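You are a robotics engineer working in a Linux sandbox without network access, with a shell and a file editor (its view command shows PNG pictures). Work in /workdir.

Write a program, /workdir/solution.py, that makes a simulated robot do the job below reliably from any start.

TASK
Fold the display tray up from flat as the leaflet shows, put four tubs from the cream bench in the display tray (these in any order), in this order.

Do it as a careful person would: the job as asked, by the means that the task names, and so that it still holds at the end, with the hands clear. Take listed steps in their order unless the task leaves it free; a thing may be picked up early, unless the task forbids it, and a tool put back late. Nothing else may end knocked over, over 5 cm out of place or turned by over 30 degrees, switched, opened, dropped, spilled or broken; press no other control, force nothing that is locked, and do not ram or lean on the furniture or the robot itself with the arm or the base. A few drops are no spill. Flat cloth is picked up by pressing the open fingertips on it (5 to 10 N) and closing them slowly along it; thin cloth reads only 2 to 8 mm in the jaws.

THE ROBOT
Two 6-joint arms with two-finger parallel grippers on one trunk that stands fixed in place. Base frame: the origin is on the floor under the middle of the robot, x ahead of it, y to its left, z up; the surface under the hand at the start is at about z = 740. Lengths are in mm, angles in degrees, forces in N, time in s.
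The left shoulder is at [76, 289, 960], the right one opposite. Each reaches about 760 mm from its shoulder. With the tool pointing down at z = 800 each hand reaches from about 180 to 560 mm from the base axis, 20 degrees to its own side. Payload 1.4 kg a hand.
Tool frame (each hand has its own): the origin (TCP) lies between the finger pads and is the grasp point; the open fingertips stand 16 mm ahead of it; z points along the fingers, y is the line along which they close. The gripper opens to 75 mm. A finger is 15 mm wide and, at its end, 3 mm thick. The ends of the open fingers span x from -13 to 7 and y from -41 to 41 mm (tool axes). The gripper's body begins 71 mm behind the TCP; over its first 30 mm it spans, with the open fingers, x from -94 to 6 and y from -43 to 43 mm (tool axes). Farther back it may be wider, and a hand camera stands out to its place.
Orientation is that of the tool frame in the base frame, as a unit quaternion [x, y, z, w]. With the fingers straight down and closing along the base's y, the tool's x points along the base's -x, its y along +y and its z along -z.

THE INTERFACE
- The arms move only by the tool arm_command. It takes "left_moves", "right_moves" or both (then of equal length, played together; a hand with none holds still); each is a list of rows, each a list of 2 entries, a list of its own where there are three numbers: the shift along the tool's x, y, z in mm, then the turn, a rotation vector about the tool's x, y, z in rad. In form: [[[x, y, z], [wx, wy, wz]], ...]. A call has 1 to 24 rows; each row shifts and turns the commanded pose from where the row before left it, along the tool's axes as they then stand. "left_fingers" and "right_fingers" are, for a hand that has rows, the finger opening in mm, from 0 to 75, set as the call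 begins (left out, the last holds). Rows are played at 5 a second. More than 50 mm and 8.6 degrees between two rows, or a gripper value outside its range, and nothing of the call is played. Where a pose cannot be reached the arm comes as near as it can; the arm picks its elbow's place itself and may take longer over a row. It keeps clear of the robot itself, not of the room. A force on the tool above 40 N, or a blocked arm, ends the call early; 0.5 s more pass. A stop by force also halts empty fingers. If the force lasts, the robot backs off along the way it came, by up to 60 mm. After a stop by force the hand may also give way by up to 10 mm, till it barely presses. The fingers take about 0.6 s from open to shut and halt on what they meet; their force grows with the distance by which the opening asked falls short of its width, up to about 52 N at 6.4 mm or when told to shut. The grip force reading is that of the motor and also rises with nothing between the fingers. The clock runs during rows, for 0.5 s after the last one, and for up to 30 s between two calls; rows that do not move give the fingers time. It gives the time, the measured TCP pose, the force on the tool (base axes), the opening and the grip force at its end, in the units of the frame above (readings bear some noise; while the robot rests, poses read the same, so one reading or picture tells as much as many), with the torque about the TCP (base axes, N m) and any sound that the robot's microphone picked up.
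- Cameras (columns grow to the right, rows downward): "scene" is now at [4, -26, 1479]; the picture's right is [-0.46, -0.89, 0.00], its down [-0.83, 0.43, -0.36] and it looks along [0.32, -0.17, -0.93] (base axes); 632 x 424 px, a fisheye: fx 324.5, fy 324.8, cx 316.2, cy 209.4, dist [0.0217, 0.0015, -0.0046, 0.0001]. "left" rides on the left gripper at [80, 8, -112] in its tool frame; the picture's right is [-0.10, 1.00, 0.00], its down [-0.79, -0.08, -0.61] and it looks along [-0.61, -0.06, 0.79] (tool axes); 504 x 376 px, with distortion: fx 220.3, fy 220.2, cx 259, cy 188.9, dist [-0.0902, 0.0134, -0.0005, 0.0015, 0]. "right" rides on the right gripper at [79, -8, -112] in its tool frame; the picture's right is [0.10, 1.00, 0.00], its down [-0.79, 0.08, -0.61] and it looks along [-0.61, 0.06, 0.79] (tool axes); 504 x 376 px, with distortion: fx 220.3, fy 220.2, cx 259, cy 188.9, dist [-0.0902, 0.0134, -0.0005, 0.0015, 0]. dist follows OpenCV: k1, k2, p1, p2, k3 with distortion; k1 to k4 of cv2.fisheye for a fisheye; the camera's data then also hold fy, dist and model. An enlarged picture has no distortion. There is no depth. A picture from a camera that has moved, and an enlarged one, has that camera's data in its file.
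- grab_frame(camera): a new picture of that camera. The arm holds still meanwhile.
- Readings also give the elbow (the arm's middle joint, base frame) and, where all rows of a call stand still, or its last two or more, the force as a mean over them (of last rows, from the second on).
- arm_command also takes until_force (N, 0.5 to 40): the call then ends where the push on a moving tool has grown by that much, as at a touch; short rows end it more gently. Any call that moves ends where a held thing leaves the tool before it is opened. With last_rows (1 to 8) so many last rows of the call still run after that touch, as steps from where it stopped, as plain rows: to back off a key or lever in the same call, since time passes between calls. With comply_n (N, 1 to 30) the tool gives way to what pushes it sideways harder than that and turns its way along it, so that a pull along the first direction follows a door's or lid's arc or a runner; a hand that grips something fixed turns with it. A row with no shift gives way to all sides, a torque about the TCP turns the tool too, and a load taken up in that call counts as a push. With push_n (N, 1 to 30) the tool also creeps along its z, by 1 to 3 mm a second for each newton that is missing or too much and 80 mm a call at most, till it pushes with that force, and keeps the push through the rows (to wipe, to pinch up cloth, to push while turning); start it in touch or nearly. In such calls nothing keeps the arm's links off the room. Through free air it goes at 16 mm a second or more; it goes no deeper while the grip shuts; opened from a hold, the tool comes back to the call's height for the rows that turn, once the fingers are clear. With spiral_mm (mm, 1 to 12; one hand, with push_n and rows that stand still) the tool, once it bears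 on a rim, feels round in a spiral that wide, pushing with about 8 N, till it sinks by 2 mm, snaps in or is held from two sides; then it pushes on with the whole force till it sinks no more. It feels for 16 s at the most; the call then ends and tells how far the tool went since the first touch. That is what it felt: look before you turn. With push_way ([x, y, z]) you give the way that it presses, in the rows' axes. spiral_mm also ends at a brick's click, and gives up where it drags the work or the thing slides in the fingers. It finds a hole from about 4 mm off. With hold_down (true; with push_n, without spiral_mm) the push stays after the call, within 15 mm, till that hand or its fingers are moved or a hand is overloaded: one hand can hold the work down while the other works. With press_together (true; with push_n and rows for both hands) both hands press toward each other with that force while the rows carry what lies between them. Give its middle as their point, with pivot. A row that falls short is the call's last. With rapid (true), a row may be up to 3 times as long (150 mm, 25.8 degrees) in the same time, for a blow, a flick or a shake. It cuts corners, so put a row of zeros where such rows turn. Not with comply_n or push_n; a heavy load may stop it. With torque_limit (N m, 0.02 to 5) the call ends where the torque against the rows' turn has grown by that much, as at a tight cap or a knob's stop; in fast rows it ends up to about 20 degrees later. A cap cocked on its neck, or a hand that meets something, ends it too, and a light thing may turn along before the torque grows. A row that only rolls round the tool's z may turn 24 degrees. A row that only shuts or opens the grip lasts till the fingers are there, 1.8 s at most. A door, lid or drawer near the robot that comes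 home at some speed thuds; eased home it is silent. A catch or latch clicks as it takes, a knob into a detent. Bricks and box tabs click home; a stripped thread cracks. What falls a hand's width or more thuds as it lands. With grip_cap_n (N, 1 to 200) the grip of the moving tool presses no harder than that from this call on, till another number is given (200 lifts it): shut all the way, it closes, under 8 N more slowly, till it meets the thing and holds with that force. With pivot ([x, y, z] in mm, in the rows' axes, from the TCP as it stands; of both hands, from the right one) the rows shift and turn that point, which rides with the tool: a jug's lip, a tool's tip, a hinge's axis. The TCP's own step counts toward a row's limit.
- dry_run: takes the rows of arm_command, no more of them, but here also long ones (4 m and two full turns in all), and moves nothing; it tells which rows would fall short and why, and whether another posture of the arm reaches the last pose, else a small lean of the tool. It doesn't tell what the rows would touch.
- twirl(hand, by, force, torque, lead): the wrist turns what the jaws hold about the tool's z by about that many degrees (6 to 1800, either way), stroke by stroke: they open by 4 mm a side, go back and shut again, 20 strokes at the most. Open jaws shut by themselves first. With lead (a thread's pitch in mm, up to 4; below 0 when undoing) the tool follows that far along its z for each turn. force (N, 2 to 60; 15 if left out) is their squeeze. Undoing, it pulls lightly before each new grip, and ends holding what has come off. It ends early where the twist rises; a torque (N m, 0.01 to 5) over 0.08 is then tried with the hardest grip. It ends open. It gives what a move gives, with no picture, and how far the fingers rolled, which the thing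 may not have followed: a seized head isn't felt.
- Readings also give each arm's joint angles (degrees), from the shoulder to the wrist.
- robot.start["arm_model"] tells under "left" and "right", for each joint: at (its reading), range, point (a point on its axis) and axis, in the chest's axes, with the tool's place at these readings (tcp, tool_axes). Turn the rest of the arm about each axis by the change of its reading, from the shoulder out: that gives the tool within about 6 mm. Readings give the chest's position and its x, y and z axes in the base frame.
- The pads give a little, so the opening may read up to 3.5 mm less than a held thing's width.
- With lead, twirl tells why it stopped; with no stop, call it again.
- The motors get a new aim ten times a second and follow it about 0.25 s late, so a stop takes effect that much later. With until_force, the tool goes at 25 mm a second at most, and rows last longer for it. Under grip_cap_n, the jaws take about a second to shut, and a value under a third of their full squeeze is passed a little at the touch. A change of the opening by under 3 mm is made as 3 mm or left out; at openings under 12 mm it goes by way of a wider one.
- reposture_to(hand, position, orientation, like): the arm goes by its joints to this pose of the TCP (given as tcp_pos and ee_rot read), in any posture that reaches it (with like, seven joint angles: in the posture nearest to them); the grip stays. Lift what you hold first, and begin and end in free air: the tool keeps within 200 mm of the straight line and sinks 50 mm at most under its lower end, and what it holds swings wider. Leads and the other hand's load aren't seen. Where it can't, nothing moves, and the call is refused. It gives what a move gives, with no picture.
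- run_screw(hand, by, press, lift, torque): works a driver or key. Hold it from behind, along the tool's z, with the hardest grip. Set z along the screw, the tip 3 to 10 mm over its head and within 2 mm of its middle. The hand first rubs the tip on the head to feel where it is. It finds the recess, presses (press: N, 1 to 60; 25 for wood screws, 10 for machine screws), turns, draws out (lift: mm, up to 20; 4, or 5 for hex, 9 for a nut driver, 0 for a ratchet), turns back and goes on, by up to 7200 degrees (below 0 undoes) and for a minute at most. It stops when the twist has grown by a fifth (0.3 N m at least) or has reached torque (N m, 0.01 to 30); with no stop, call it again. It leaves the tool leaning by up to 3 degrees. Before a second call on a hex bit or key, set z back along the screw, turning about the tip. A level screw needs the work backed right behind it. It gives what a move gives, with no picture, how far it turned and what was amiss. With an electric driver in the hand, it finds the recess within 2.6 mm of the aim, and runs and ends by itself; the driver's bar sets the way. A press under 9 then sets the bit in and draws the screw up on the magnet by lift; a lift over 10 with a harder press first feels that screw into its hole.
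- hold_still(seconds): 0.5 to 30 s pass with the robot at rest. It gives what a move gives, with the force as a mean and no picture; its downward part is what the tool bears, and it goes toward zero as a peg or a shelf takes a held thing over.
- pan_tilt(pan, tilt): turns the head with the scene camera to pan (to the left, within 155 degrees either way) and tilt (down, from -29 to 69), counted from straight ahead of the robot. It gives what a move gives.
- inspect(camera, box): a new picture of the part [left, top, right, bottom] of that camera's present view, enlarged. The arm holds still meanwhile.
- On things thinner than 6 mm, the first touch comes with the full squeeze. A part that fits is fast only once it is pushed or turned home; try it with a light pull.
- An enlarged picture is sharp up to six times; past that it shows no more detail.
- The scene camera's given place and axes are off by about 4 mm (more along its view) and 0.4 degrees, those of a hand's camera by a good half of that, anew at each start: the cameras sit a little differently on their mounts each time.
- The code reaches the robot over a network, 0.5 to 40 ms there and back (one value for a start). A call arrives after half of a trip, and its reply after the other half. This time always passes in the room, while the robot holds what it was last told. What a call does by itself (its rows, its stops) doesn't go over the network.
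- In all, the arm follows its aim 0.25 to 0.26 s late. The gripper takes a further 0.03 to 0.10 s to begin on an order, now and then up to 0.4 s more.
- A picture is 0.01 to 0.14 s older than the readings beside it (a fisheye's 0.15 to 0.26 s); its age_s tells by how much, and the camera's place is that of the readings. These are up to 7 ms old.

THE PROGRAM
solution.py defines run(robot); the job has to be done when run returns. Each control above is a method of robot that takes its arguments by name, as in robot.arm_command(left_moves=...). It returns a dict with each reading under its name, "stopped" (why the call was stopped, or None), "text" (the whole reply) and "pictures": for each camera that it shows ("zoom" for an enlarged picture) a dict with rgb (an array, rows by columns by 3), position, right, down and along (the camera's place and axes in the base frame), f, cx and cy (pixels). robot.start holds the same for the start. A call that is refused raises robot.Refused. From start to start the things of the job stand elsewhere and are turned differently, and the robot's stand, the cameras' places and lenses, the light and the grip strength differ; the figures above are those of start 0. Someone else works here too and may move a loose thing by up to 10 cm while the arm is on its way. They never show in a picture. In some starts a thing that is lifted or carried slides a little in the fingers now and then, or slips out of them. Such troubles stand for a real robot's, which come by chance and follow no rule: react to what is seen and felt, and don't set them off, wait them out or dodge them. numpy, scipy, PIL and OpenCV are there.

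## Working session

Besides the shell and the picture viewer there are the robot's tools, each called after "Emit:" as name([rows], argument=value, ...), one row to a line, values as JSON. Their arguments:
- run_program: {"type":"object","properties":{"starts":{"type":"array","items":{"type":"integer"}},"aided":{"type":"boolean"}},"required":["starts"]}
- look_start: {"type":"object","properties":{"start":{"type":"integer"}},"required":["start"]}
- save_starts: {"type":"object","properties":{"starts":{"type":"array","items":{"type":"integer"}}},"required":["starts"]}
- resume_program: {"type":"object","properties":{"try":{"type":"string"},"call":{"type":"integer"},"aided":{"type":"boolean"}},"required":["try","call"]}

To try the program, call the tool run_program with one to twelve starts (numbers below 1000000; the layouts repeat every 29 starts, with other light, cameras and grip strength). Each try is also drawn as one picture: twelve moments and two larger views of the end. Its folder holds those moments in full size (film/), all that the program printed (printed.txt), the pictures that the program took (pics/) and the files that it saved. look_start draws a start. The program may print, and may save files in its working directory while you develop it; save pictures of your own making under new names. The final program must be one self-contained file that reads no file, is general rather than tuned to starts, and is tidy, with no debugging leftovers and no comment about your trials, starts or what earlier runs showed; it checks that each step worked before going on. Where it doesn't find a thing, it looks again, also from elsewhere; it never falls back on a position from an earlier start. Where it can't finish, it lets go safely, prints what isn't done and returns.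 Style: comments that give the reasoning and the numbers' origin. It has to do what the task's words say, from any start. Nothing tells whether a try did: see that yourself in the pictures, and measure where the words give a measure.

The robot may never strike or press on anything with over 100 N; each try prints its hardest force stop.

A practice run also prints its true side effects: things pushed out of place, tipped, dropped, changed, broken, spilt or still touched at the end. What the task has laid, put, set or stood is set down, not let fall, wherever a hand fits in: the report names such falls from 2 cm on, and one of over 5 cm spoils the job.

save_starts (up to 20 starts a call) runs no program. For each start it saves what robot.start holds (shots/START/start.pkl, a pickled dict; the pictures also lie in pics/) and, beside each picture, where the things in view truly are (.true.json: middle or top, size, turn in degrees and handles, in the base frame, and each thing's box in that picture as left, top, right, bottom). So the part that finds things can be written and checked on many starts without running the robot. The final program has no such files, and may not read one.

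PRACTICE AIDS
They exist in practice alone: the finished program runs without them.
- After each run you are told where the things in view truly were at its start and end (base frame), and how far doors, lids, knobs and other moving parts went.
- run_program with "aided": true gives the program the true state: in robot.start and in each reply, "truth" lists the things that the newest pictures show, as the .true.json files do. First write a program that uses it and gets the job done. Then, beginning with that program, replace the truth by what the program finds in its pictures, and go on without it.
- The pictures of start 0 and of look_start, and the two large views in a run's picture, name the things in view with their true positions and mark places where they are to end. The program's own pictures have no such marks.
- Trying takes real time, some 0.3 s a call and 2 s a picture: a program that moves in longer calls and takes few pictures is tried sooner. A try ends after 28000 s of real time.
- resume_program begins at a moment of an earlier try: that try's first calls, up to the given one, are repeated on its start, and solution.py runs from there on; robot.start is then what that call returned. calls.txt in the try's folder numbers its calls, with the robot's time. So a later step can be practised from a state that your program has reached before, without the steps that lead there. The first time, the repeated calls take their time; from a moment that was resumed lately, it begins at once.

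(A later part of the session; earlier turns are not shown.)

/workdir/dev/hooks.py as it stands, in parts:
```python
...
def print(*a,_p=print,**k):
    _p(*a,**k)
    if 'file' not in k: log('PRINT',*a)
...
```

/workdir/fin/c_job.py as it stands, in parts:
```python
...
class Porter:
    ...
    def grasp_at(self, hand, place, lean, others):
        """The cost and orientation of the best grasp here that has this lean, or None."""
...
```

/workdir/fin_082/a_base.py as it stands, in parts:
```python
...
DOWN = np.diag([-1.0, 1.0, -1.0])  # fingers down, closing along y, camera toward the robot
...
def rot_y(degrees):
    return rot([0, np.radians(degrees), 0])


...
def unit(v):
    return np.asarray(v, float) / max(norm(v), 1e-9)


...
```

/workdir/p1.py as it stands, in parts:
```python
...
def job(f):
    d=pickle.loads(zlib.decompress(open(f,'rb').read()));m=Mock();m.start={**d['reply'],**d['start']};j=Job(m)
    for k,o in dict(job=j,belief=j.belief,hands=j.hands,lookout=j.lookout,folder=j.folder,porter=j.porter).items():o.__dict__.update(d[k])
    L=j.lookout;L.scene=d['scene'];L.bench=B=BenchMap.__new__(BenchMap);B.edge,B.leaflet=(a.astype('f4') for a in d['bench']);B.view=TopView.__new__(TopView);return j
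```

```bash
cd /workdir; sed -n '/^class Porter/,/^class Folder/p' fin/c_job.py
```

```text
class Porter:
    """Carries a tub from one place to another, upright and clear of what is in between."""

    GRIP = 66.0    # the fingertips are then 30 mm down the tub and still above the tray's walls
    HOVER = 135.0  # the open fingertips clear the lids by 39 mm
    SLIDE = 28.0   # as far as a tub can slide down in the fingers without leaving them
    TOUCH = 12     # more than the joints' friction adds to the force on a straight way down
    SQUEEZE = 12   # holds so light a thing well; from about 16 N on its card wall keeps a dent

    def __init__(self, hands, lookout, belief):
        self.hands, self.lookout, self.belief = hands, lookout, belief
        self.broken_off = []  # start and goal of each carry that had to be given up

    def grasp_at(self, hand, place, lean, others):
        """The cost and orientation of the best grasp here that has this lean, or None."""
        out = place - self.hands.arms[hand].turret
        options = []
        for turn in range(-60, 61, 10):
            R = rot_z(heading(out) + turn) @ rot_y(-lean) @ DOWN
            # Corners of the open fingers at the height of the lids.
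            corners = [place + (R @ [x, y, 0])[:2] for x in (6, -25) for y in (-42, 42)]
            gap = min([norm(corners - other).min() - TUB_RADIUS for other in others] + [25])
            options.append((0.1 * abs(turn) + 3 * (25 - gap), R))
        for cost, R in sorted(options, key=lambda option: option[0]):
            # 10 mm either way allow for what the close look may still correct.
            aims = [Aim(on_bench(place + unit(out) * shift, height), R) for shift, height
                    in ((10, self.HOVER), (10, self.GRIP), (-10, self.GRIP))]
            if self.hands.reaches(hand, aims):
                return cost, R
        return None

    def route(self, tub, goal, R, R1, others, offset):
        """Aims along the straight way, high enough that even a tub that slides catches nothing."""
        shares = np.linspace(0, 1, int(norm(goal - tub) / 25) + 2)
        places = tub + np.outer(shares, goal - tub)
        heights = np.full(len(places), 20.0)
        tray = np.vstack(panel_bodies(self.belief.tray))
        walls = tray[tray[:, 2] > BENCH + 8, :2]
        if len(walls):
            heights[norm(places[:, None] - walls).min(1) < 45] = WALL + CARD + self.SLIDE
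            heights[norm(places - self.belief.centre) < WALL_CREASE] = WALL + CARD + self.SLIDE
        for other in others:
            # Over the tray only the tub passes the lids; on the bench the fingers do as well.
            heights[norm(places - other) < np.where(heights > WALL, 62, 84)] = TUB_HEIGHT + CARD + self.SLIDE
        heights = maximum_filter1d(heights, 3)
        turns = [rot_z(heading((R1 @ R.T)[:, 0]) * u) for u in shares]
        return [Aim(on_bench(place, height) + turn @ offset, turn @ R)
                for place, height, turn in zip(places, heights, turns)]

    def plan(self, hand, tub, goal, others):
        """The most upright grasp that reaches all the way. Past 40 degrees the camera meets tubs."""
        if norm([tub, goal] - self.hands.arms[hand].turret).max() > 650:  # beyond any such grasp
            return None
        plans = []
        for lean in range(0, 41, 5):
            start = self.grasp_at(hand, tub, lean, others)
            end = start and self.grasp_at(hand, goal, lean, others)
            if end and self.hands.reaches(
                    hand, self.route(tub, goal, start[1], end[1], others, UP * self.GRIP)):
                plans.append((lean + start[0] + end[0], start[1], end[1]))
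                if start[0] + end[0] < 10:
                    break
        return min(plans, key=lambda plan: plan[0])[1:] if plans else None

    def carry(self, wishes):
        """Of the tubs and their goals, in the order wished, serves the first that a hand can.

        Where none can in one go, a tub is stood at a stop from which a new grasp gets it there.
        A carry that had to be given up comes last, so that it cannot block the others."""
        wishes = sorted(wishes, key=lambda wish: sum(norm(np.ravel(wish) - ends) < 30
                                                     for ends in self.broken_off))
        for tub, goal in wishes:
            if hand := self.hand_for(tub, tub, goal):
                return self.transfer(hand, tub, goal)
        for stop in self.stops():
            for tub, goal in wishes[:12]:
                hand = self.hand_for(tub, tub, stop)
                if hand and self.hand_for(tub, stop, goal):
                    return self.transfer(hand, tub, stop)
        raise Interrupted("no hand can carry a tub there")

    def hand_for(self, tub, start, goal):
        others = self.lookout.other_than(tub)
        if any(norm(goal - other) < 2 * TUB_RADIUS + 6 for other in others):
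            return None
        nearest = sorted(HANDS, key=lambda hand: norm(start - self.hands.arms[hand].turret))
        return next((hand for hand in nearest if self.plan(hand, start, goal, others)), None)

    def stops(self):
        """Free places on the bench or the flat card; first those that suit both hands."""
        places, tray = grid((400, 0), 360, 40), np.vstack(panel_bodies(self.belief.tray))
        free = self.lookout.free_on_bench(places, self.lookout.tubs)
        if self.belief.hinge("wall", -1) > 10 or self.belief.hinge("wall", 1) > 10:
            free &= norm(places[:, None] - tray[:, :2]).min(1) > 90
        else:  # well on the card or well off it
            free &= [self.lookout.in_tray(place) or norm(place - tray[:, :2]).min() > 50 for place in places]
        reach = np.array([norm(places[free] - arm.turret) for arm in self.hands.arms.values()])
        return places[free][np.argsort(np.abs(reach - 420).max(0))[:30]]

    def foot(self, place):
        return on_bench(place, CARD if self.lookout.in_tray(place) else 0)

    def transfer(self, hand, tub, goal):
        others = self.lookout.other_than(tub)
        tub, R, R1 = self.approach(hand, tub, goal, others)
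        offset = self.pick(hand, tub, R)
        route = self.route(tub, goal, R, R1, others, offset)
        try:
            self.hands.move({hand: route}, step=30)
            if self.lookout.in_tray(goal) and self.lookout.tray_astray(self.lookout.picture("scene")):
                raise Interrupted("the tray has been moved")
            self.put_down(hand, self.foot(goal) + R1 @ R.T @ offset, R1)
        except Interrupted:
            self.broken_off.append(np.r_[tub, goal])
            if self.holds_tub(hand):
                self.take_back(hand, self.foot(tub) + offset, R)
            raise

    def approach(self, hand, tub, goal, others):
        """Hovers over the tub and looks, and follows it if it has been moved meanwhile."""
        for _ in range(4):
            plan = self.plan(hand, tub, goal, others)
            if plan is None:
                break
            self.hands.swing({hand: Aim(on_bench(tub, self.HOVER), plan[0])}, fingers={hand: 75})
            seen = [place for place in self.lookout.tubs_from(hand, tub)
                    if all(norm(place - other) > TUB_RADIUS for other in others)]
            if not seen:
                break
            expected, tub = tub, min(seen, key=lambda place: norm(place - tub))
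            if norm(tub - expected) < 10:
                return (tub, *plan)
        raise Interrupted("the tub is not where it was")

    def holds_tub(self, hand):
        return abs(self.hands.opening(hand) - (2 * TUB_RADIUS - 2)) < 6  # the pads give by 2 mm

    def lower(self, hand, aim):
        """Goes down to the aim or to a touch, and returns how far above the aim that has ended.

        Friction can feign a touch, so one that comes well short of the aim is tried again."""
        for _ in range(2):
            with suppress(Touched):
                self.hands.move({hand: aim}, step=15, until_force=self.TOUCH)
            short = self.hands.pose(hand)[0][2] - aim.p[2]
            if short < 6:
                break
        return short

    def pick(self, hand, tub, R):
        """Returns where the TCP is from the middle of the tub's foot."""
        hands = self.hands
        if self.lower(hand, Aim(on_bench(tub, self.GRIP), R)) > 10:
            raise Interrupted("the fingers have met something on their way down")
        hands.grip(hand, 0, force=self.SQUEEZE, rows=3)
        if not self.holds_tub(hand):
            raise Interrupted("the fingers missed the tub")
        offset = hands.pose(hand)[0] - self.foot(tub)
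        return offset - R[:, 1] * (offset @ R[:, 1])  # the fingers have centred it between them

    def put_down(self, hand, p, R):
        """Lets go only with the tub pressed lightly on what it is to stand on."""
        hands = self.hands
        # A tub that has slid in the fingers lands a little early, but one on a wall 48 mm early.
        if self.lower(hand, Aim(p, R, -4 * UP, (0, 0, 0))) > self.SLIDE:
            raise Interrupted("the tub has met something on its way down")
        if not self.holds_tub(hand):
            raise Interrupted("the tub has slipped out")
        hands.grip(hand, 60, rows=2)
        hands.move({hand: Aim(on_bench(p[:2], self.HOVER), R)}, step=20)

    def take_back(self, hand, p, R):
        """Returns a tub to where it came from, over everything else if the arm reaches so high."""
        def over(p, R):
            heights = self.GRIP + np.arange(TUB_HEIGHT + self.SLIDE, 20, -10)
            aims = [Aim(on_bench(p[:2], height), R) for height in heights]
            return next((aim for aim in aims if self.hands.reaches(hand, [aim])), aims[-1])

        self.hands.move({hand: over(*self.hands.pose(hand))}, step=20)
        self.hands.swing({hand: over(p, R)})
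        self.put_down(hand, p, R)


# ---------------------------------------------------------------- working the card

class Folder:
```

```bash
cd /workdir; sed -n '/^class Job/,$p' fin/c_job.py
```

```text
class Job:
    """Chooses each next step from what was last seen."""

    # Tries allowed for each kind of step: some four times as many as it needs.
    TRIES = {"survey": 5, "calibrate": 4, "stand_aside": 16, "drag": 14, "fold_side": 10,
             "swivel": 6, "fold_end": 10, "stand_in_tray": 16}
    # At the near ears the hand's camera is 232 mm nearer than the tray's middle, and the robot's
    # stand keeps it 188 mm off.
    NEAREST = 420

    def __init__(self, robot):
        chest = np.array(robot.start["chest position"], float)
        arms = {hand: Arm(robot.start["arm_model"][hand], chest) for hand in HANDS}
        self.belief = belief = Belief(arms)
        self.hands = hands = Hands(robot, arms, belief)
        self.lookout = lookout = Lookout(robot, hands, belief)
        self.porter, self.folder = Porter(hands, lookout, belief), Folder(hands, lookout, belief)
        self.site, self.tries = None, Counter()

    def work(self):
        while True:
            name = "survey"
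            try:
                self.lookout.survey(self.folder.begun, self.folder.firm)
                step, *details = self.next_step()
                if step is None:
                    return
                name = step.__name__
                self.count(name)
                step(*details)
            except Interrupted as reason:
                print(f"{name} was interrupted: {reason}")
                self.back_off()
                if name == "survey":
                    self.count(name)

    def count(self, name):
        self.tries[name] += 1
        if self.tries[name] > self.TRIES[name]:
            raise Unfinished(f"{name} did not succeed")

    def end_locked(self, end):
        return self.folder.stands("outer", end)

    def tray_complete(self):
        return self.end_locked(-1) and self.end_locked(1)

    def side_folded(self, sy):
        return self.folder.stands("wall", sy) and {("ear", sy, -1), ("ear", sy, 1)} <= self.folder.folded

    def next_step(self):
        belief, lookout, folder = self.belief, self.lookout, self.folder
        if self.site is None:
            return (self.calibrate,)
        if self.tray_complete():
            if len(lookout.filled) == 4:
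                return (None,)
            return (self.stand_in_tray,)
        for tub in sorted(lookout.tubs, key=lambda tub: norm(tub - belief.centre)):
            if self.room_at(tub[None])[0] < 0:
                return self.stand_aside, tub
        # The long walls face left and right at a yaw of 0, and the ends at 90 degrees.
        sides_done = self.side_folded(-1) and self.side_folded(1)
        turn = wrap((90 if sides_done else 0) - belief.yaw, 180)
        slack = 1.7 if folder.folded else 1  # once begun, the tray is not shifted for a trifle
        too_near = not sides_done and belief.centre[0] < self.NEAREST
        if too_near or norm(belief.centre - self.site) > 18 * slack or abs(turn) > 7 * slack:
            return folder.swivel if folder.folded else folder.drag, self.site, turn
        for hand in HANDS:
            sx, sy, _ = Side.facing(belief, hand).outward
            if not sides_done and not self.side_folded(sy):
                return folder.fold_side, hand
            if sides_done and not self.end_locked(sx):
                return folder.fold_end, hand

    def calibrate(self):
        self.lookout.calibrate()
        self.site = self.choose_site()

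    def choose_site(self):
        """Within the patch where both hands reach all their poses, the place with most room."""
        bench = self.lookout.bench
        places = grid((440, 0), 75, 5)
        places = places[(places[:, 0] >= self.NEAREST + 10) & (places[:, 0] < 475)]
        # The base (88 mm) and the fingers at the flaps' ends (205 mm) need the bench under them.
        room = np.min([bench.to_edge(places) - 88, bench.to_leaflet(places) - 205,
                       *(bench.to_edge(places + [0, y]) - 10 for y in (-205, 205))], axis=0)
        return places[np.argmax(np.minimum(room, 35) - 0.3 * norm(places - (440, 0)))]

    def room_at(self, places):
        """How far tubs would be from what the turning blank and the folding hands sweep.

        The blank reaches 205 mm from its middle and a hand at its ends 270; to these come a
        tub's radius and some 40 mm for the scatter of the slides."""
        beside = (np.abs(places - self.site) - [150, 335]).max(1)
        return np.minimum(distance_to_segment(places, self.belief.centre, self.site) - 275, beside)

    def stand_aside(self, tub):
        places = grid((400, 0), 520, 10)
        places = places[self.lookout.free_on_bench(places, self.lookout.other_than(tub))
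                        & (self.room_at(places) > 15)]
        # Near by, and where a hand reaches it upright (280 to 430 mm from its turret) if possible.
        reach = np.min([norm(places - arm.turret) for arm in self.hands.arms.values()], axis=0)
        cost = norm(places - tub) + 2 * np.maximum(np.abs(reach - 355) - 75, 0)
        goals = []
        for place in places[np.argsort(cost)]:
            if min(norm(place - arm.turret) for arm in self.hands.arms.values()) < 600 and all(
                    norm(place - goal) > 35 for goal in goals):
                goals.append(place)
        self.porter.carry([(tub, goal) for goal in goals[:40]])

    def stand_in_tray(self):
        """The nearest tub goes first, and the far slots are filled before the near ones."""
        lookout = self.lookout
        if not lookout.tubs:
            raise Interrupted("no other tub is seen standing on the bench")
        tubs = sorted(lookout.tubs, key=lambda place: norm(place - self.belief.centre))
        self.porter.carry([(tub, slot) for tub in tubs for slot in
                           sorted(lookout.free, key=lambda slot: norm(slot - tub) - 1.5 * slot[0])])

    def back_off(self):
        """Lets go of whatever the fingers pinch and draws both hands up out of the work."""
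        hands = self.hands
        for hand in sorted(HANDS, key=lambda hand: -hands.opening(hand)):
            for _ in range(3):
                try:
                    if 1 < hands.opening(hand) < 58:
                        hands.grip(hand, 60, rows=2)
                    p, R = hands.pose(hand)
                    if p[2] < BENCH + 130:
                        p = p - 20 * R[:, 2]
                        hands.move({hand: [hands.drawn_in(hand, Aim(place, R))
                                           for place in (p, on_bench(p[:2], 135))]}, step=15)
                    break
                except Interrupted:
                    continue

    def report(self):
        """What is still to do."""
        left = [f"long wall {i} and its ears" for i, sy in ((1, -1), (2, 1)) if not self.side_folded(sy)]
        left += [f"end wall {i}" for i, end in ((1, -1), (2, 1)) if not self.end_locked(end)]
        return ", ".join(left + [f"{4 - len(self.lookout.filled)} of the tubs"])


def run(robot):
    job = Job(robot)
    try:
        job.work()
        print("Done: the tray is folded and locked, and the four tubs stand in it.")
    except (Unfinished, robot.Refused) as reason:
        job.back_off()
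        print(f"Stopped, because {reason}. Not done: {job.report()}.")
```

```bash
cd /workdir; ls runs/088_start30061 | head -50; grep -n -i "tubs\|STEP" runs/088_start30061/log.txt | cut -c1-220 | head -70; cat runs/088_start30061/printed.txt | tail -20
```

```text
102.state
112.state
156.state
200.state
211.state
270.state
330.state
344.state
362.state
376.state
38.state
380.state
384.state
388.state
392.state
396.state
400.state
404.state
408.state
412.state
416.state
420.state
424.state
428.state
50.state
62.state
7.state
74.state
89.state
calls.txt
film
film.png
log.txt
mont0.png
pics
printed.txt
solution.py
5:STEP 7 t 6 real 16 calibrate site None
16:STEP 38 t 47 real 108 stand_aside [299.3  42.9] site [470.  30.]
18:   tubs left [299.3  42.9] -> [297.7  40.8] | T  
27:STEP 50 t 67 real 152 stand_aside [359.5 320. ] site [470.  30.]
29:   tubs left [359.5 320. ] -> [356.3 319.4] | T  
38:STEP 62 t 84 real 196 stand_aside [ 622.7 -153.9] site [470.  30.]
40:   tubs right [ 622.7 -153.9] -> [ 623.  -158.4] | T  
49:STEP 74 t 106 real 245 stand_aside [ 523.  -194.8] site [470.  30.]
51:   tubs right [ 523.  -194.8] -> [ 516.7 -198.7] [ 628.9 -212.4] | T  
64:STEP 89 t 130 real 292 drag [470.  30.] 56.7835402490733 site [470.  30.]
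86:STEP 102 t 148 real 347 drag [470.  30.] 16.85239190640857 site [470.  30.]
103:STEP 112 t 165 real 382 fold_side right site [470.  30.]
144:STEP 156 t 242 real 551 fold_side left site [470.  30.]
185:STEP 200 t 321 real 706 swivel [470.  30.] -88.9000999019365 site [470.  30.]
195:STEP 211 t 342 real 741 fold_end right site [470.  30.]
262:STEP 270 t 428 real 887 fold_end left site [470.  30.]
330:STEP 330 t 512 real 1053 stand_in_tray site [470.  30.]
332:   tubs right [ 635.7 -207.7] -> [ 641.6 -210.6] | T  
342:STEP 344 t 538 real 1094 stand_in_tray site [470.  30.]
344:   tubs right [252.1 233. ] -> [248.5 230.5] | T  
358:STEP 362 t 570 real 1143 stand_in_tray site [470.  30.]
360:   tubs left [360.3 388.8] -> [359.5 387.9] | T  
370:STEP 376 t 595 real 1185 stand_in_tray site [470.  30.]
375:STEP 380 t 597 real 1192 stand_in_tray site [470.  30.]
380:STEP 384 t 598 real 1199 stand_in_tray site [470.  30.]
385:STEP 388 t 600 real 1207 stand_in_tray site [470.  30.]
390:STEP 392 t 601 real 1215 stand_in_tray site [470.  30.]
395:STEP 396 t 603 real 1222 stand_in_tray site [470.  30.]
400:STEP 400 t 605 real 1229 stand_in_tray site [470.  30.]
405:STEP 404 t 606 real 1236 stand_in_tray site [470.  30.]
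410:STEP 408 t 608 real 1242 stand_in_tray site [470.  30.]
415:STEP 412 t 609 real 1247 stand_in_tray site [470.  30.]
420:STEP 416 t 611 real 1254 stand_in_tray site [470.  30.]
425:STEP 420 t 612 real 1260 stand_in_tray site [470.  30.]
430:STEP 424 t 614 real 1266 stand_in_tray site [470.  30.]
435:STEP 428 t 616 real 1272 stand_in_tray site [470.  30.]
436:PRINT Stopped, because stand_in_tray did not succeed. Not done: 1 of the tubs.
stand_in_tray was interrupted: no hand can carry a tub there
stand_in_tray was interrupted: no hand can carry a tub there
stand_in_tray was interrupted: no hand can carry a tub there
stand_in_tray was interrupted: no hand can carry a tub there
stand_in_tray was interrupted: no hand can carry a tub there
stand_in_tray was interrupted: no hand can carry a tub there
stand_in_tray was interrupted: no hand can carry a tub there
stand_in_tray was interrupted: no hand can carry a tub there
stand_in_tray was interrupted: no hand can carry a tub there
stand_in_tray was interrupted: no hand can carry a tub there
stand_in_tray was interrupted: no hand can carry a tub there
stand_in_tray was interrupted: no hand can carry a tub there
stand_in_tray was interrupted: no hand can carry a tub there
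Stopped, because stand_in_tray did not succeed. Not done: 1 of the tubs.
```

```bash
cd /workdir; sed -n '36,66p;328,376p' runs/088_start30061/log.txt | cut -c1-260
```

```text
   see scene True q 1.00 m 0 [513.2 103.4] -56.8  | T 
   found [362.3 388.8] [ 521.6 -194.4] [254.4 233.1] [ 622.7 -153.9] filled 0 | T  
STEP 62 t 84 real 196 stand_aside [ 622.7 -153.9] site [470.  30.]
  63    88 approach    r [275.7 -45.2 118.7] L [-10  32] e [-2.4 -4.3 -3.1] F [-3 -8  0] w 75.0 0.0
   tubs right [ 622.7 -153.9] -> [ 623.  -158.4] | T  
  66    93 pick        r [280.7 -45.   51.9] L [-10  33] e [-1.4 -2.  -0.9] F [0 0 1] w 75.0 0.1
  67    96 pick        r [280.6 -45.   48.2] L [-10  33] e [-1.4 -1.9 -4.7] F [0 3 1] w 46.8 10.2
  68    97 transfer    r [335.1 -60.   68.4] L [-14  32] e [ 0.7 -0.6  0.2] F [-2 -9  1] w 46.8 10.5
  69    99 put_down    r [333.2 -63.   46.1] L [-13  31] e [1.8 3.2 6.3] F [ 0 -1 12] w 46.8 10.8
  70   101 put_down    r [334.6 -62.2  48.9] L [-13  31] e [3.3 4.  9.1] F [-1  0  0] w 59.8 0.0
  71   103 put_down    r [335.8 -56.9 121.9] L [-14  32] e [ 1.3  2.4 -0. ] F [ 1  2 -4] w 59.8 0.1
   see scene True q 1.00 m 0 [513.3 103.3] -56.8  | T 
   found [362.4 388.7] [ 523.  -194.8] [254.3 233. ] [ 638.1 -207.9] filled 0 | T  
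STEP 74 t 106 real 245 stand_aside [ 523.  -194.8] site [470.  30.]
  75   110 approach    r [ 255.2 -151.3  121.7] L [-10  27] e [-2.3 -3.5  0.6] F [-1 -3  1] w 74.8 0.0
   tubs right [ 523.  -194.8] -> [ 516.7 -198.7] [ 628.9 -212.4] | T  
  78   114 pick        r [ 255.4 -156.1   51.6] L [-10  28] e [-1.9 -1.  -0.5] F [ 0 -1  2] w 74.8 0.2
  79   118 pick        r [ 256.4 -154.8   51. ] L [-10  28] e [-0.9  0.3 -1.2] F [0 1 2] w 47.1 9.3
  80   120 transfer    r [ 431.7 -133.2   71.2] L [-18  24] e [0.5 0.1 0.2] F [-4 -6  0] w 47.1 9.4
!! put_down stopped in row 2 (right hand): the force on the tool changed by as much as was asked; the commanded pose now lies on the row's line, as far along as the tool got []
  81   122 put_down    r [ 431.8 -133.7   54.8] L [-17  24] e [0. 0. 0.] F [4 6 4] w 46.9 8.7
   SNAP 0 !!put_down 
  83   124 put_down    r [ 432.1 -133.4   55.2] L [-17  24] e [0.3 0.3 0.4] F [-1  0  1] w 60.0 0.1
  84   125 put_down    r [ 433.2 -131.2  119.2] L [-17  23] e [ 1.9  2.1 -2. ] F [ 0  0 -3] w 60.0 0.1
reposture right [-2.5  0.4 -0.2] None
reposture left [0.  0.1 0. ] None
   see scene True q 1.00 m 0 [513.3 103.3] -56.8  | T 
   found [362.4 388.6] [ 634.1 -327.3] [254.4 233. ] [ 637.8 -207.9] filled 0 | T  
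STEP 89 t 130 real 292 drag [470.  30.] 56.7835402490733 site [470.  30.]
  90   134 drag        r [  65.7 -115.3   93.7] L [-6 18] e [ 0.8 -5.2  3.8] F [ 0 -6  0] w 0.0 35.4
  90   134 drag        l [ 62.1 110.8  87.1] L [15 13] e [-2.8  0.8 -2.9] F [ 1 -2  1] w 0.0 38.4
   found [360.  388.9] [ 632.  -326.7] [252.1 233. ] [ 635.7 -207.7] filled 0 | T  
   stray 0 [360.  388.9] [ 632.  -326.7] [252.1 233. ] [ 635.7 -207.7]
STEP 330 t 512 real 1053 stand_in_tray site [470.  30.]
 331   516 approach    r [243.  164.8 121.5] L [ 5 29] e [ 1.3 -3.5  0.4] F [ 2 -7  0] w 75.0 0.1
   tubs right [ 635.7 -207.7] -> [ 641.6 -210.6] | T  
 334   520 pick        r [245.6 173.7  50.9] L [ 5 29] e [ 1.  -0.6 -1.2] F [0 0 2] w 75.0 0.0
 335   523 pick        r [245.3 174.4  49.5] L [ 5 29] e [ 0.6  0.1 -2.6] F [0 2 3] w 46.9 8.2
 336   526 transfer    r [ 33.6  40.9 125.7] L [16 24] e [ 2.1 -1.5 -2.9] F [-5  7 -1] w 46.9 8.7
 338   531 put_down    r [35.7 35.6 48.2] L [15 23] e [ 0.3 -1.2  2.5] F [ 2 -2 12] w 46.9 9.0
 339   533 put_down    r [35.2 35.7 49.8] L [16 23] e [-0.1 -1.1  4.1] F [0 0 2] w 60.0 0.1
 340   534 put_down    r [ 29.8  44.3 122.3] L [17 25] e [-1.7  1.7  1.1] F [ 0  0 -2] w 60.0 0.0
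   see scene True q 0.80 m 1 [476.6  36.4] 89.6 [89 83 88 89 81 88 90 90 90 89 90 90] | T 
   found [ 702.3 -352.2] [360.2 388.9] [252.1 233. ] filled 0 | T  
   stray 0 [500.9  -7.1] [ 702.3 -352.2] [360.2 388.9] [252.1 233. ]
STEP 344 t 538 real 1094 stand_in_tray site [470.  30.]
 346   546 approach    r [-201.6 -226.8  125.9] L [33 11] e [ 2.1 -3.7  4. ] F [ 5 -2  1] w 75.0 0.2
   tubs right [252.1 233. ] -> [248.5 230.5] | T  
 349   550 pick        r [-199.3 -226.4   52. ] L [33 11] e [ 1.7  0.2 -1. ] F [0 0 1] w 75.0 0.0
 350   553 pick        r [-201.  -226.4   51.4] L [33 11] e [ 0.   0.2 -1.6] F [ 2 -2  2] w 46.9 9.2
 351   557 transfer    r [-40.5  43.8 130.9] L [22 26] e [1.4 0.8 0.4] F [ 7 -7 -1] w 46.9 9.2
!! put_down stopped in row 6 (right hand): the force on the tool changed by as much as was asked; the commanded pose now lies on the row's line, as far along as the tool got []
 353   562 put_down    r [-42.3  41.7  55.1] L [22 26] e [0. 0. 0.] F [-1  1  4] w 46.9 9.4
   SNAP 1 !!put_down 
 355   563 put_down    r [-42.1  42.   54.2] L [22 26] e [ 0.3  0.3 -0.9] F [ 4 -4  0] w 59.8 0.1
 356   564 put_down    r [-41.7  45.1 118.7] L [22 26] e [ 0.2  2.  -3.3] F [-1  1 -1] w 59.8 0.1
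reposture right [-2.1 -1.8 -2.7] None
reposture left [0. 0. 0.] None
   see scene True q 0.77 m 4 [484.6  42.7] 89.3 [89 84 88 89 81 88 90 90 90 89 90 90] | T 
   found [ 702.1 -352.3] [360.3 388.8] filled 0 | T  
   stray 0 [508.7  -1.5] [511.3  71.8] [ 702.1 -352.3] [360.3 388.8]
STEP 362 t 570 real 1143 stand_in_tray site [470.  30.]
 363   573 approach    l [ 343.4 -129.6  119.1] L [0 0] e [-0.9 -1.2  0.2] F [-1 -4  1] w 74.8 0.2
   tubs left [360.3 388.8] -> [359.5 387.9] | T  
 366   577 pick        l [ 342.3 -130.    47.3] L [0 0] e [-1.3 -0.9 -2.6] F [-1  0  2] w 74.8 0.0
 367   580 pick        l [ 342.6 -128.9   46. ] L [0 0] e [-1.1  0.2 -3.9] F [ 0 -2  0] w 46.8 11.6
 368   584 transfer    l [ 33.7 -37.2 124.3] L [1 0] e [-2.2 -1.1 -0.6] F [ 2 -4 -2] w 46.8 11.2
 370   588 put_down    l [ 34.8 -36.1  46.4] L [0 0] e [-2.   0.   1.1] F [0 0 3] w 46.8 11.5
 371   590 put_down    l [ 34.3 -36.4  46.9] L [0 0] e [-2.5 -0.2  1.6] F [-1  1  1] w 59.8 0.0
 372   591 put_down    l [ 32.4 -34.3 119.1] L [1 0] e [-3.5  1.7  0.2] F [-1  2  0] w 59.8 0.0
   see scene True q 0.78 m 1 [484.9  43. ] 89.3 [89 84 88 90 82 88 90 90 90 89 90 90] | T 
   found [ 702.1 -352.2] filled 0 | T  
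   stray 0 [508.9  -1.4] [511.9  72. ] [447.1  76.2] [ 702.1 -352.2]
STEP 376 t 595 real 1185 stand_in_tray site [470.  30.]
PRINT stand_in_tray was interrupted: no hand can carry a tub there
   see scene True q 0.78 m 1 [484.9  43. ] 89.3 [89 84 88 90 82 88 90 90 90 89 90 90] | T 
   found [ 702.1 -352.3] filled 0 | T  
   stray 0 [508.7  -1.3] [511.9  72. ] [447.2  76.1] [ 702.1 -352.3]
STEP 380 t 597 real 1192 stand_in_tray site [470.  30.]
PRINT stand_in_tray was interrupted: no hand can carry a tub there
```

View /workdir/runs/088_start30061/film.png

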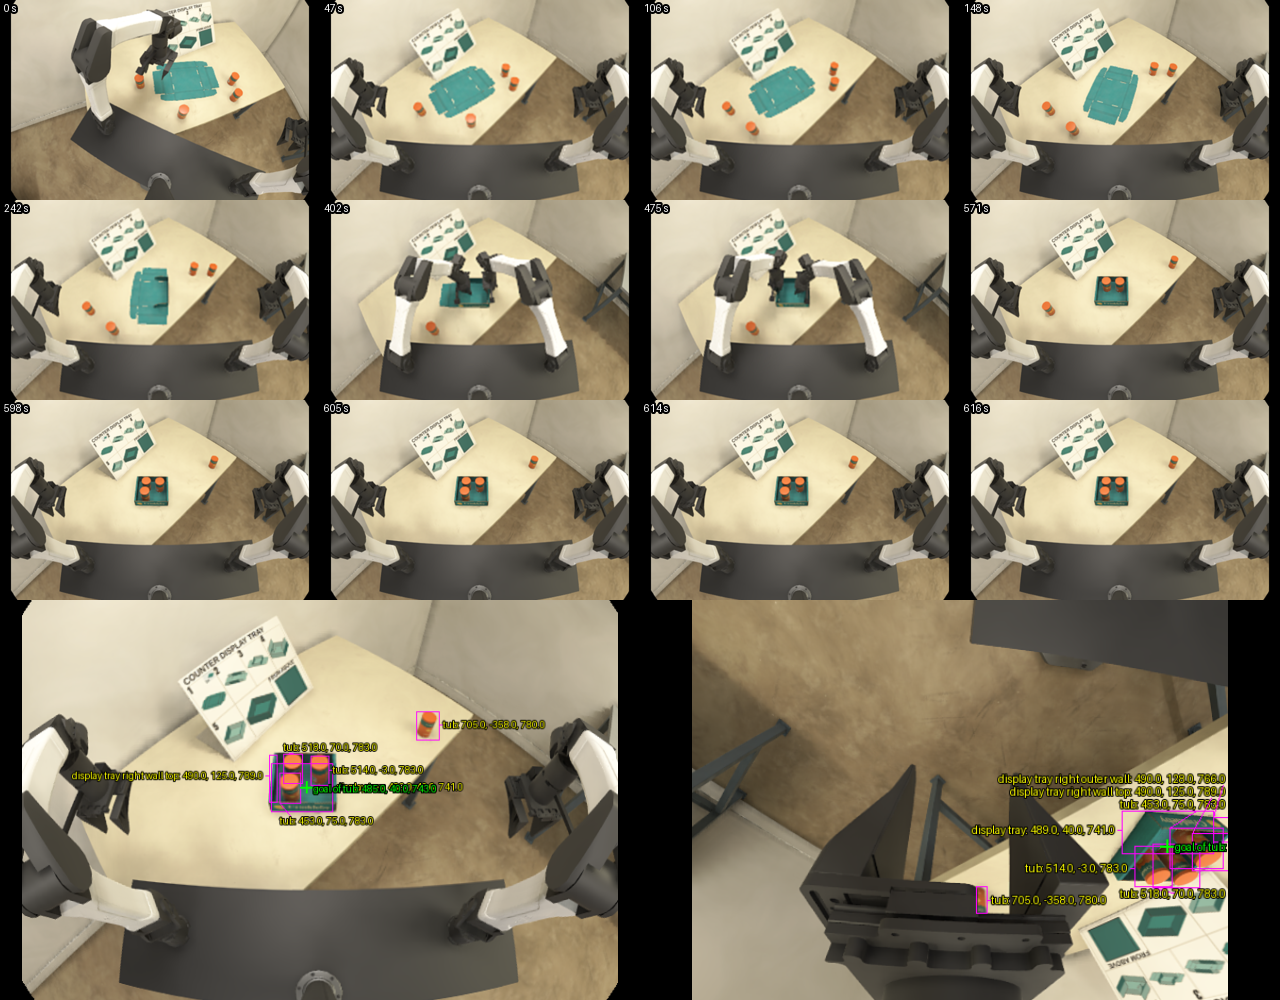

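```bash
cd /workdir; cat p1.py; cat t4.py; sed -n '/^class Hands/,$p' fin/b_motion.py
```

```text
exec(open('cl.py').read().split("if __name__=='__main__':\n    fs")[0])
def job(f):
    d=pickle.loads(zlib.decompress(open(f,'rb').read()));m=Mock();m.start={**d['reply'],**d['start']};j=Job(m)
    for k,o in dict(job=j,belief=j.belief,hands=j.hands,lookout=j.lookout,folder=j.folder,porter=j.porter).items():o.__dict__.update(d[k])
    L=j.lookout;L.scene=d['scene'];L.bench=B=BenchMap.__new__(BenchMap);B.edge,B.leaflet=(a.astype('f4') for a in d['bench']);B.view=TopView.__new__(TopView);return j
exec(open('p1.py').read())
import time,os
from multiprocessing import Pool
def one(a):
    f,seed=a
    j=job(f);L,P,b=j.lookout,j.porter,j.belief;rng=np.random.default_rng(seed);t0=time.time()
    if seed:
        L.tubs=[];card=np.vstack(panel_bodies(b.tray))[:,:2]
        while len(L.tubs)<4:
            p=rng.uniform((200,-520),(720,520));r=min(norm(p-a.turret) for a in j.hands.arms.values())
            if 230<r<610 and L.bench.to_edge(p[None])[0]>30 and L.bench.to_leaflet(p[None])[0]>40 and norm(card-p).min()>45 and not L.in_tray(p) and all(norm(p-t)>70 for t in L.tubs):L.tubs.append(p)
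    start=[t.round() for t in L.tubs];hops=[]
    def transfer(hand,tub,goal):
        L.tubs[:]=[t for t in L.tubs if t is not tub];hops.append((hand[0],tub.round().tolist(),goal.round().tolist()))
        if done and L.in_tray(goal):L.filled.append(goal);L.free=[s for s in L.free if norm(s-goal)>1]
        else:L.tubs.append(goal.copy())
    P.transfer=transfer;done=False
    try:
        for i in range(15):
            s,*d=j.next_step()
            if s.__name__!='stand_aside':break
            s(*d)
        else:raise Interrupted('loop')
        n1=len(hops);done=True
        b.set_pose(j.site+rng.normal(0,9,2),90+rng.normal(0,3),1)
        for n in HINGES:b.set_hinge(n,90)
        L.free=list(b.centre+grid((0,0),36,72)@rot_z(b.yaw)[:2,:2].T)
        for i in range(14):
            if not L.tubs:break
            j.stand_in_tray()
        else:raise Interrupted('loop2')
    except Interrupted as e:return f,seed,False,str(e),done,hops,[t.round().tolist() for t in L.tubs],time.time()-t0
    return f,seed,True,n1,len(hops)-n1,hops,None,time.time()-t0
if __name__=='__main__':
    fs=[]
    for run in sorted(glob.glob('runs/06[29]_*')+glob.glob('runs/077_*')):
        S=[l.split() for l in open(run+'/log.txt') if l.startswith('STEP')];S=[s for s in S if s[6]!='calibrate']
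        if S:fs.append(f'{run}/{S[0][1]}.state')
    print(os.cpu_count(),len(fs))
    R=Pool().map(one,[(f,s) for f in fs for s in range(int(sys.argv[1]))],1)
    for r in R:
        if not r[2]:print(r)
        elif r[1]==0 and (r[3]>4 or r[4]>4 or '30003' in r[0]):print(r)
    G=[r for r in R if r[2]];print(len(G),len(R),np.bincount([r[3] for r in G]),np.bincount([r[4] for r in G]),np.percentile([r[-1] for r in R],[50,90,100]))
class Hands:
    """Moves the hands through true poses, leading the soft joints by their load and friction."""

    STIFFNESS = np.array([250, 300, 220, 22, 15, 10.0])      # N m per rad of each joint's give
    FRICTION = np.radians([0.08, 0.28, 0.2, 0.6, 0.6, 0.7])  # how far each trails its aim
    ROW_MM, ROW_DEGREES = 38, 5.5  # the limits of a row, less room for that lead

    def __init__(self, robot, arms, belief):
        self.robot, self.arms, self.belief = robot, arms, belief
        self.reply = robot.start
        self.clicks = 0
        self.meant, self.sent, self.lead = {}, {}, {}
        self.adrift = set(HANDS)  # whose commanded pose is known only to within the joints' give
        for hand in HANDS:
            self.count_from(hand, self.reading(hand))

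    def count_from(self, hand, pose):
        """Rows are relative, so the commanded pose has to be tracked here."""
        self.meant[hand] = self.sent[hand] = pose
        self.lead[hand] = np.zeros(6)

    def reading(self, hand):
        return (np.array(self.reply[hand + "_tcp_pos"], float),
                Rotation.from_quat(self.reply[hand + "_ee_rot"]).as_matrix())

    def pose(self, hand):
        return self.belief.true_pose(hand, *self.reading(hand))

    def opening(self, hand):
        return self.reply[hand + "_gripper_width"]

    def command_for(self, hand, aim):
        """The joints are springs: to push, the command lies beyond the pose by their give."""
        arm = self.arms[hand]
        p, R = self.belief.reading_for(hand, aim.p, aim.R)
        q = arm.solve(p, R)
        if aim.force is None or q is None:
            return p, R
        torque = arm.jacobian(q).T @ np.r_[aim.force, np.cross(R @ aim.at, aim.force)] / 1000
        return arm.pose(q + torque / self.STIFFNESS)

    def reaches(self, hand, aims, spare=2):
        return all(self.arms[hand].slack(*self.command_for(hand, aim)) > spare for aim in aims)

    def nimble(self, hand, aim):
        """With its elbow bent by less than 44 degrees, the arm trails its aim by up to 20 mm."""
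        q = self.arms[hand].solve(*self.command_for(hand, aim))
        return q is not None and q[2] > np.radians(44)

    def drawn_in(self, hand, aim):
        """The aim itself, or else the nearest one toward the turret that the arm reaches."""
        inward = np.r_[unit(self.arms[hand].turret - aim.p[:2]), 0]
        aims = (Aim(aim.p + inward * mm, aim.R) for mm in range(0, 100, 5))
        return next((nearer for nearer in aims if self.reaches(hand, [nearer], 0)), aim)

    def row(self, hand, pose):
        arm = self.arms[hand]
        before, after = arm.solve(*self.meant[hand]), arm.solve(*pose)
        self.meant[hand] = pose
        if before is not None and after is not None:
            self.lead[hand] = np.clip(self.lead[hand] + 2 * (after - before),
                                      -self.FRICTION, self.FRICTION)
            pose = arm.pose(after + self.lead[hand])
        (p, R), self.sent[hand] = self.sent[hand], pose
        return [(R.T @ (pose[0] - p)).tolist(), rotvec(R.T @ pose[1]).tolist()]

    def play(self, paths, fingers=None, **options):
        """Plays one commanded pose a row; a hand whose path has ended waits for the other."""
        options.update({hand + "_fingers": opening for hand, opening in (fingers or {}).items()})
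        length = max(map(len, paths.values()))
        for first in range(0, length, 24):
            before = dict(self.meant), dict(self.sent), dict(self.lead)
            rows = {hand + "_moves": [self.row(hand, path[min(i, len(path) - 1)])
                                      for i in range(first, min(first + 24, length))]
                    for hand, path in paths.items()}
            try:
                self.reply = self.robot.arm_command(**rows, **options)
            except self.robot.Refused as refusal:
                self.meant, self.sent, self.lead = before
                raise Interrupted(f"refused: {refusal}") from None
            self.clicks += self.reply["text"].count("click")
            if self.reply["stopped"] or "out of reach" in self.reply["text"]:
                # A stop sets the commanded pose of either hand, moving or not, to where it is.
                for hand in HANDS:
                    self.count_from(hand, self.reading(hand))
                self.adrift = set(HANDS)
                reason = self.reply["stopped"] or "a pose is out of reach"
                if "left the tool" in reason:
                    raise Slipped(reason)
                raise (Touched if "force" in reason else Interrupted)(reason)

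    def move(self, aims, step=30, **options):
        """Straight lines through each hand's aims, at most step mm a row."""
        paths = {}
        for hand, stops in aims.items():
            paths[hand] = path = []
            p, R = self.meant[hand]
            for aim in [stops] if isinstance(stops, Aim) else stops:
                p1, R1 = self.command_for(hand, aim)
                if self.arms[hand].solve(p1, R1) is None:  # the arm would tilt the hand far off
                    raise Interrupted(f"the {hand} hand cannot get to {aim.p.round()}")
                count = 1 + int(max(norm(p1 - p) / step, degrees_between(R, R1) / self.ROW_DEGREES))
                path += [(p + (p1 - p) * u, R @ rot(rotvec(R.T @ R1) * u))
                         for u in np.arange(1, count + 1) / count]
                p, R = p1, R1
        self.play(paths, **options)

    def swing(self, aims, **options):
        """Through free air in joint space, where no limit can lie between two reachable poses."""
        paths = {}
        for hand, aim in aims.items():
            arm = self.arms[hand]
            if not self.reaches(hand, [aim], 0):
                raise Interrupted(f"the {hand} hand cannot get to {aim.p.round()}")
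            if hand in self.adrift:
                self.settle(hand)
            q0, q1 = arm.solve(*self.meant[hand]), arm.solve(*self.command_for(hand, aim))
            if q0 is None:
                q0 = np.radians(self.reply[hand + "_joint angles"])[Arm.JOINTS]
            tenths = [arm.pose(q) for q in np.linspace(q0, q1, 11)]
            pace = max(max(norm(a[0] - b[0]) / self.ROW_MM, degrees_between(a[1], b[1]) / self.ROW_DEGREES)
                       for a, b in zip(tenths, tenths[1:]))
            paths[hand] = [arm.pose(q) for q in np.linspace(q0, q1, int(10 * pace) + 2)[1:]]
        self.play(paths, **options)

    def grip(self, hand, opening, force=200, rows=1):
        self.play({hand: [self.meant[hand]] * rows}, {hand: opening}, grip_cap_n=force)

    def shut(self, hand):
        """Makes one blunt tip of the two fingers."""
        self.grip(hand, 0)
        if self.opening(hand) > 1:
            raise Interrupted("something is caught between the fingers")

    def settle(self, hand):
        """Sends the hand, in free air, to where it is: the commanded pose is then known exactly."""
        p, R = self.reading(hand)
        with suppress(self.robot.Refused):
            self.reply = self.robot.reposture_to(
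                hand=hand, position=p.tolist(), orientation=Rotation.from_matrix(R).as_quat().tolist(),
                like=list(self.reply[hand + "_joint angles"]))
            self.count_from(hand, (p, R))
            self.adrift.remove(hand)


class Side:
    """One side of the tray: U points outward through it, V along it, and Z up from the bench."""

    def __init__(self, belief, outward, sign, stretch=0):
        self.belief, self.outward, self.sign, self.stretch = belief, np.array(outward), sign, stretch
        self.along = np.cross(self.outward, [0, 0, 1]) * sign

    @classmethod
    def facing(cls, belief, hand):
        """The side that faces this hand, with V pointing away from the robot."""
        outward = max([(1, 0, 0), (-1, 0, 0), (0, 1, 0), (0, -1, 0)],
                      key=lambda axis: (rot_z(belief.yaw) @ axis)[1] * SIDE[hand])
        # Upright, a hand serves a tray up to 500 mm from its turret. Each degree of lean
        # toward the robot adds 3 mm to that, as the wrist is 180 mm from the fingertips.
        distance = max(norm(belief.centre - arm.turret) for arm in belief.arms.values())
        return cls(belief, outward, SIDE[hand], max(distance - 500, 0) / 3)

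    @property
    def axes(self):
        return rot_z(self.belief.yaw) @ np.c_[self.outward, self.along, UP]

    def point(self, *place):
        return on_bench(self.belief.centre) + self.axes @ place

    def aim(self, place, lean, back=0, force=None, offset=0):
        """Fingertips at this place, closing along U, with the hand's camera on the -V side.

        The hand leans outward by lean and toward -V by back. The offset moves the working
        point outward from between the fingertips, onto one finger."""
        A = self.axes @ rot_y(lean) @ rot_x(back + self.stretch)
        y, z = A[:, 0] * self.sign, -A[:, 2]
        R, at = np.c_[np.cross(y, z), y, z], np.array([0, offset * self.sign, TIP])
        return Aim(self.point(*place) - R @ at, R, None if force is None else self.axes @ force, at)

    def place_of(self, pose, offset=0):
        p, R = pose
        return self.axes.T @ (p + R @ [0, offset * self.sign, TIP] - self.point(0, 0, 0))
```

```bash
cd /workdir; python3 mk.py final; cat > q3.py <<'E'
exec(open('p1.py').read())
j=job('runs/088_start30061/376.state');L,P,b,H=j.lookout,j.porter,j.belief,j.hands
t=H.arms['right'].turret;print(t,L.tubs,L.free)
u=unit(L.tubs[0]-t)
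for lean in range(0,76,5):
    ok=[r for r in range(150,760,5) if P.grasp_at('right',t+u*r,lean,[])]
    R=rot_y(-lean)@DOWN;cam=R@[80,8,-112]+[0,0,66]
    print(lean,ok and (min(ok),max(ok)),cam.round())
E
python3 q3.py; sed -n '/^class Arm/,/^class [B-Z]/p' fin/a_base.py | head -110
```

```text
[  60. -300.] [array([ 702.1, -352.2])] [array([448.5,   7.5])]
0 (175, 475) [-80.   8. 178.]
5 (190, 485) [-89.   8. 171.]
10 (205, 495) [-98.   8. 162.]
15 (215, 515) [-106.    8.  153.]
20 (225, 540) [-113.    8.  144.]
25 (230, 560) [-120.    8.  134.]
30 (235, 585) [-125.    8.  123.]
35 (240, 605) [-130.    8.  112.]
40 (245, 625) [-133.    8.  100.]
45 (245, 645) [-136.    8.   89.]
50 (250, 665) [-137.    8.   77.]
55 (250, 685) [-138.    8.   65.]
60 (250, 700) [-137.    8.   53.]
65 (250, 715) [-135.    8.   41.]
70 (250, 730) [-133.    8.   29.]
75 (255, 740) [-129.    8.   18.]
class Arm:
    """Kinematics of one arm: a turret, three parallel pitch joints and a two-axis wrist."""

    JOINTS = [0, 1, 3, 4, 5, 6]  # the third joint of the model is fixed
    BODY = 205.0                 # a wrist nearer than this to its turret meets the trunk

    def __init__(self, model, chest):
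        self.q0 = np.radians(np.array(model["at"])[self.JOINTS])
        self.limits = np.radians(np.array(model["range"])[self.JOINTS])
        self.limits[2, 0] += np.radians(20)  # a straighter elbow has no reach in reserve
        self.points = np.array(model["point"], float)[self.JOINTS] + chest
        self.axes = np.array([unit(a) for a in np.array(model["axis"])[self.JOINTS]])
        self.p0 = np.array(model["tcp"], float) + chest
        U, _, V = np.linalg.svd(np.array(model["tool_axes"], float).T)
        self.R0 = U @ V
        self.turret = self.points[0, :2]
        # The last two axes meet in the wrist point, which moves in the plane of the pitch joints.
        along = np.linalg.lstsq(np.c_[self.axes[4], -self.axes[5]],
                                self.points[5] - self.points[4], rcond=None)[0][0]
        wrist = self.points[4] + along * self.axes[4]
        self.wrist = self.R0.T @ (wrist - self.p0)
        radial = np.cross(self.axes[1], UP)
        self.azimuth = np.arctan2(radial[1], radial[0])
        plane = [complex((p[:2] - self.turret) @ radial[:2], p[2])
                 for p in (*self.points[1:4], wrist)]
        self.shoulder, self.links = plane[0], np.diff(plane)
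        self.pointing = complex(self.R0[:, 2] @ radial, self.R0[2, 2])

    def chain(self, q):
        """The tool's pose, and a point on and the direction of each joint's axis."""
        R, t, points, axes = np.eye(3), np.zeros(3), [], []
        for axis, point, turn in zip(self.axes, self.points, q - self.q0):
            points.append(R @ point + t)
            axes.append(R @ axis)
            R = R @ rot(axis * turn)
            t = points[-1] - R @ point
        return R @ self.p0 + t, R @ self.R0, np.array(points), np.array(axes)

    def pose(self, q):
        return self.chain(q)[:2]

    def jacobian(self, q):
        p, _, points, axes = self.chain(q)
        return np.vstack([np.cross(axes, p - points).T, axes.T])

    def gravity(self, q):
        """Torque (N m) on each joint from rough link masses; only its pattern matters."""
        p, R, points, axes = self.chain(q)
        masses = [(1, 1.4, points[1:3].mean(0)), (2, 1.0, points[2:4].mean(0)),
                  (3, 0.45, points[3:5].mean(0)), (4, 0.4, p + R @ [-44, 0, -160]),
                  (5, 0.7, p + R @ [-35, 0, -95])]
        torque = np.zeros(6)
        for link, mass, centre in masses:
            moments = np.cross(centre - points, -9.81e-3 * mass * UP)
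            torque[:link + 1] += (moments * axes).sum(1)[:link + 1]
        return torque

    def solve(self, p, R):
        """Elbow-up joint angles for a pose, or None beyond the reach."""
        wrist = p + R @ self.wrist
        out = wrist[:2] - self.turret
        azimuth = np.arctan2(out[1], out[0])
        turn = complex(R[:2, 2] @ unit(out), R[2, 2]) / self.pointing
        turn /= max(abs(turn), 1e-9)
        span = complex(norm(out), wrist[2]) - self.links[2] * turn - self.shoulder
        a, b, c = abs(self.links[0]), abs(self.links[1]), abs(span)
        if not abs(a - b) + 20 < c < a + b:
            return None
        upper = a * np.exp(1j * (np.angle(span) + np.arccos((a * a + c * c - b * b) / (2 * a * c))))
        pitch = -np.angle([upper / self.links[0], (span - upper) / self.links[1], turn])
        rest = (rot(UP * (azimuth - self.azimuth)) @ rot(self.axes[1] * pitch[2])).T @ R

        def about(axis, v, w):
            return np.arctan2(axis @ np.cross(v, w), v @ w - (axis @ v) * (axis @ w))

        fifth = about(self.axes[4], self.R0[:, 2], rest[:, 2])
        sixth = about(self.axes[5], self.R0[:, 0], rot(-self.axes[4] * fifth) @ rest[:, 0])
        q = self.q0 + [(azimuth - self.azimuth) * np.sign(self.axes[0, 2]),
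                       *np.diff(pitch, prepend=0), fifth, sixth]
        middle = self.limits.mean(1)
        return middle + wrap(q - middle, 2 * np.pi)

    def slack(self, p, R):
        """Degrees left to the nearest joint limit; 3 mm to the trunk count as one degree."""
        q = self.solve(p, R)
        if q is None:
            return -99.0
        joints = np.degrees(np.minimum(q - self.limits[:, 0], self.limits[:, 1] - q)).min()
        return min(joints, (norm((p + R @ self.wrist)[:2] - self.turret) - self.BODY) / 3)


# ---------------------------------------------------------------- pictures

# Axes (right, down, along) and place of each hand's camera in its tool frame.
MOUNT = {h: np.c_[unit([-0.1 * g, 0.995, 0]), unit([-0.786, -0.08 * g, -0.613]),
                  unit([-0.61, -0.063 * g, 0.79])] for h, g in SIDE.items()}
MOUNT_PLACE = {h: np.array([79.5, 8.0 * g, -112.0]) for h, g in SIDE.items()}


def project(pic, points):
    """Base-frame points to pixels, for pinhole, radially distorted and fisheye cameras."""
    d = np.asarray(points, float) - pic["position"]
    z = np.maximum(d @ pic["along"], 1e-3)
    x, y = d @ pic["right"] / z, d @ pic["down"] / z
    r2 = x * x + y * y
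    if pic.get("model") == "fisheye":
        r = np.sqrt(r2) + 1e-12
        t = np.arctan(r)
        scale = t * np.polyval([*pic["dist"][::-1], 1], t * t) / r
        x, y = x * scale, y * scale
```

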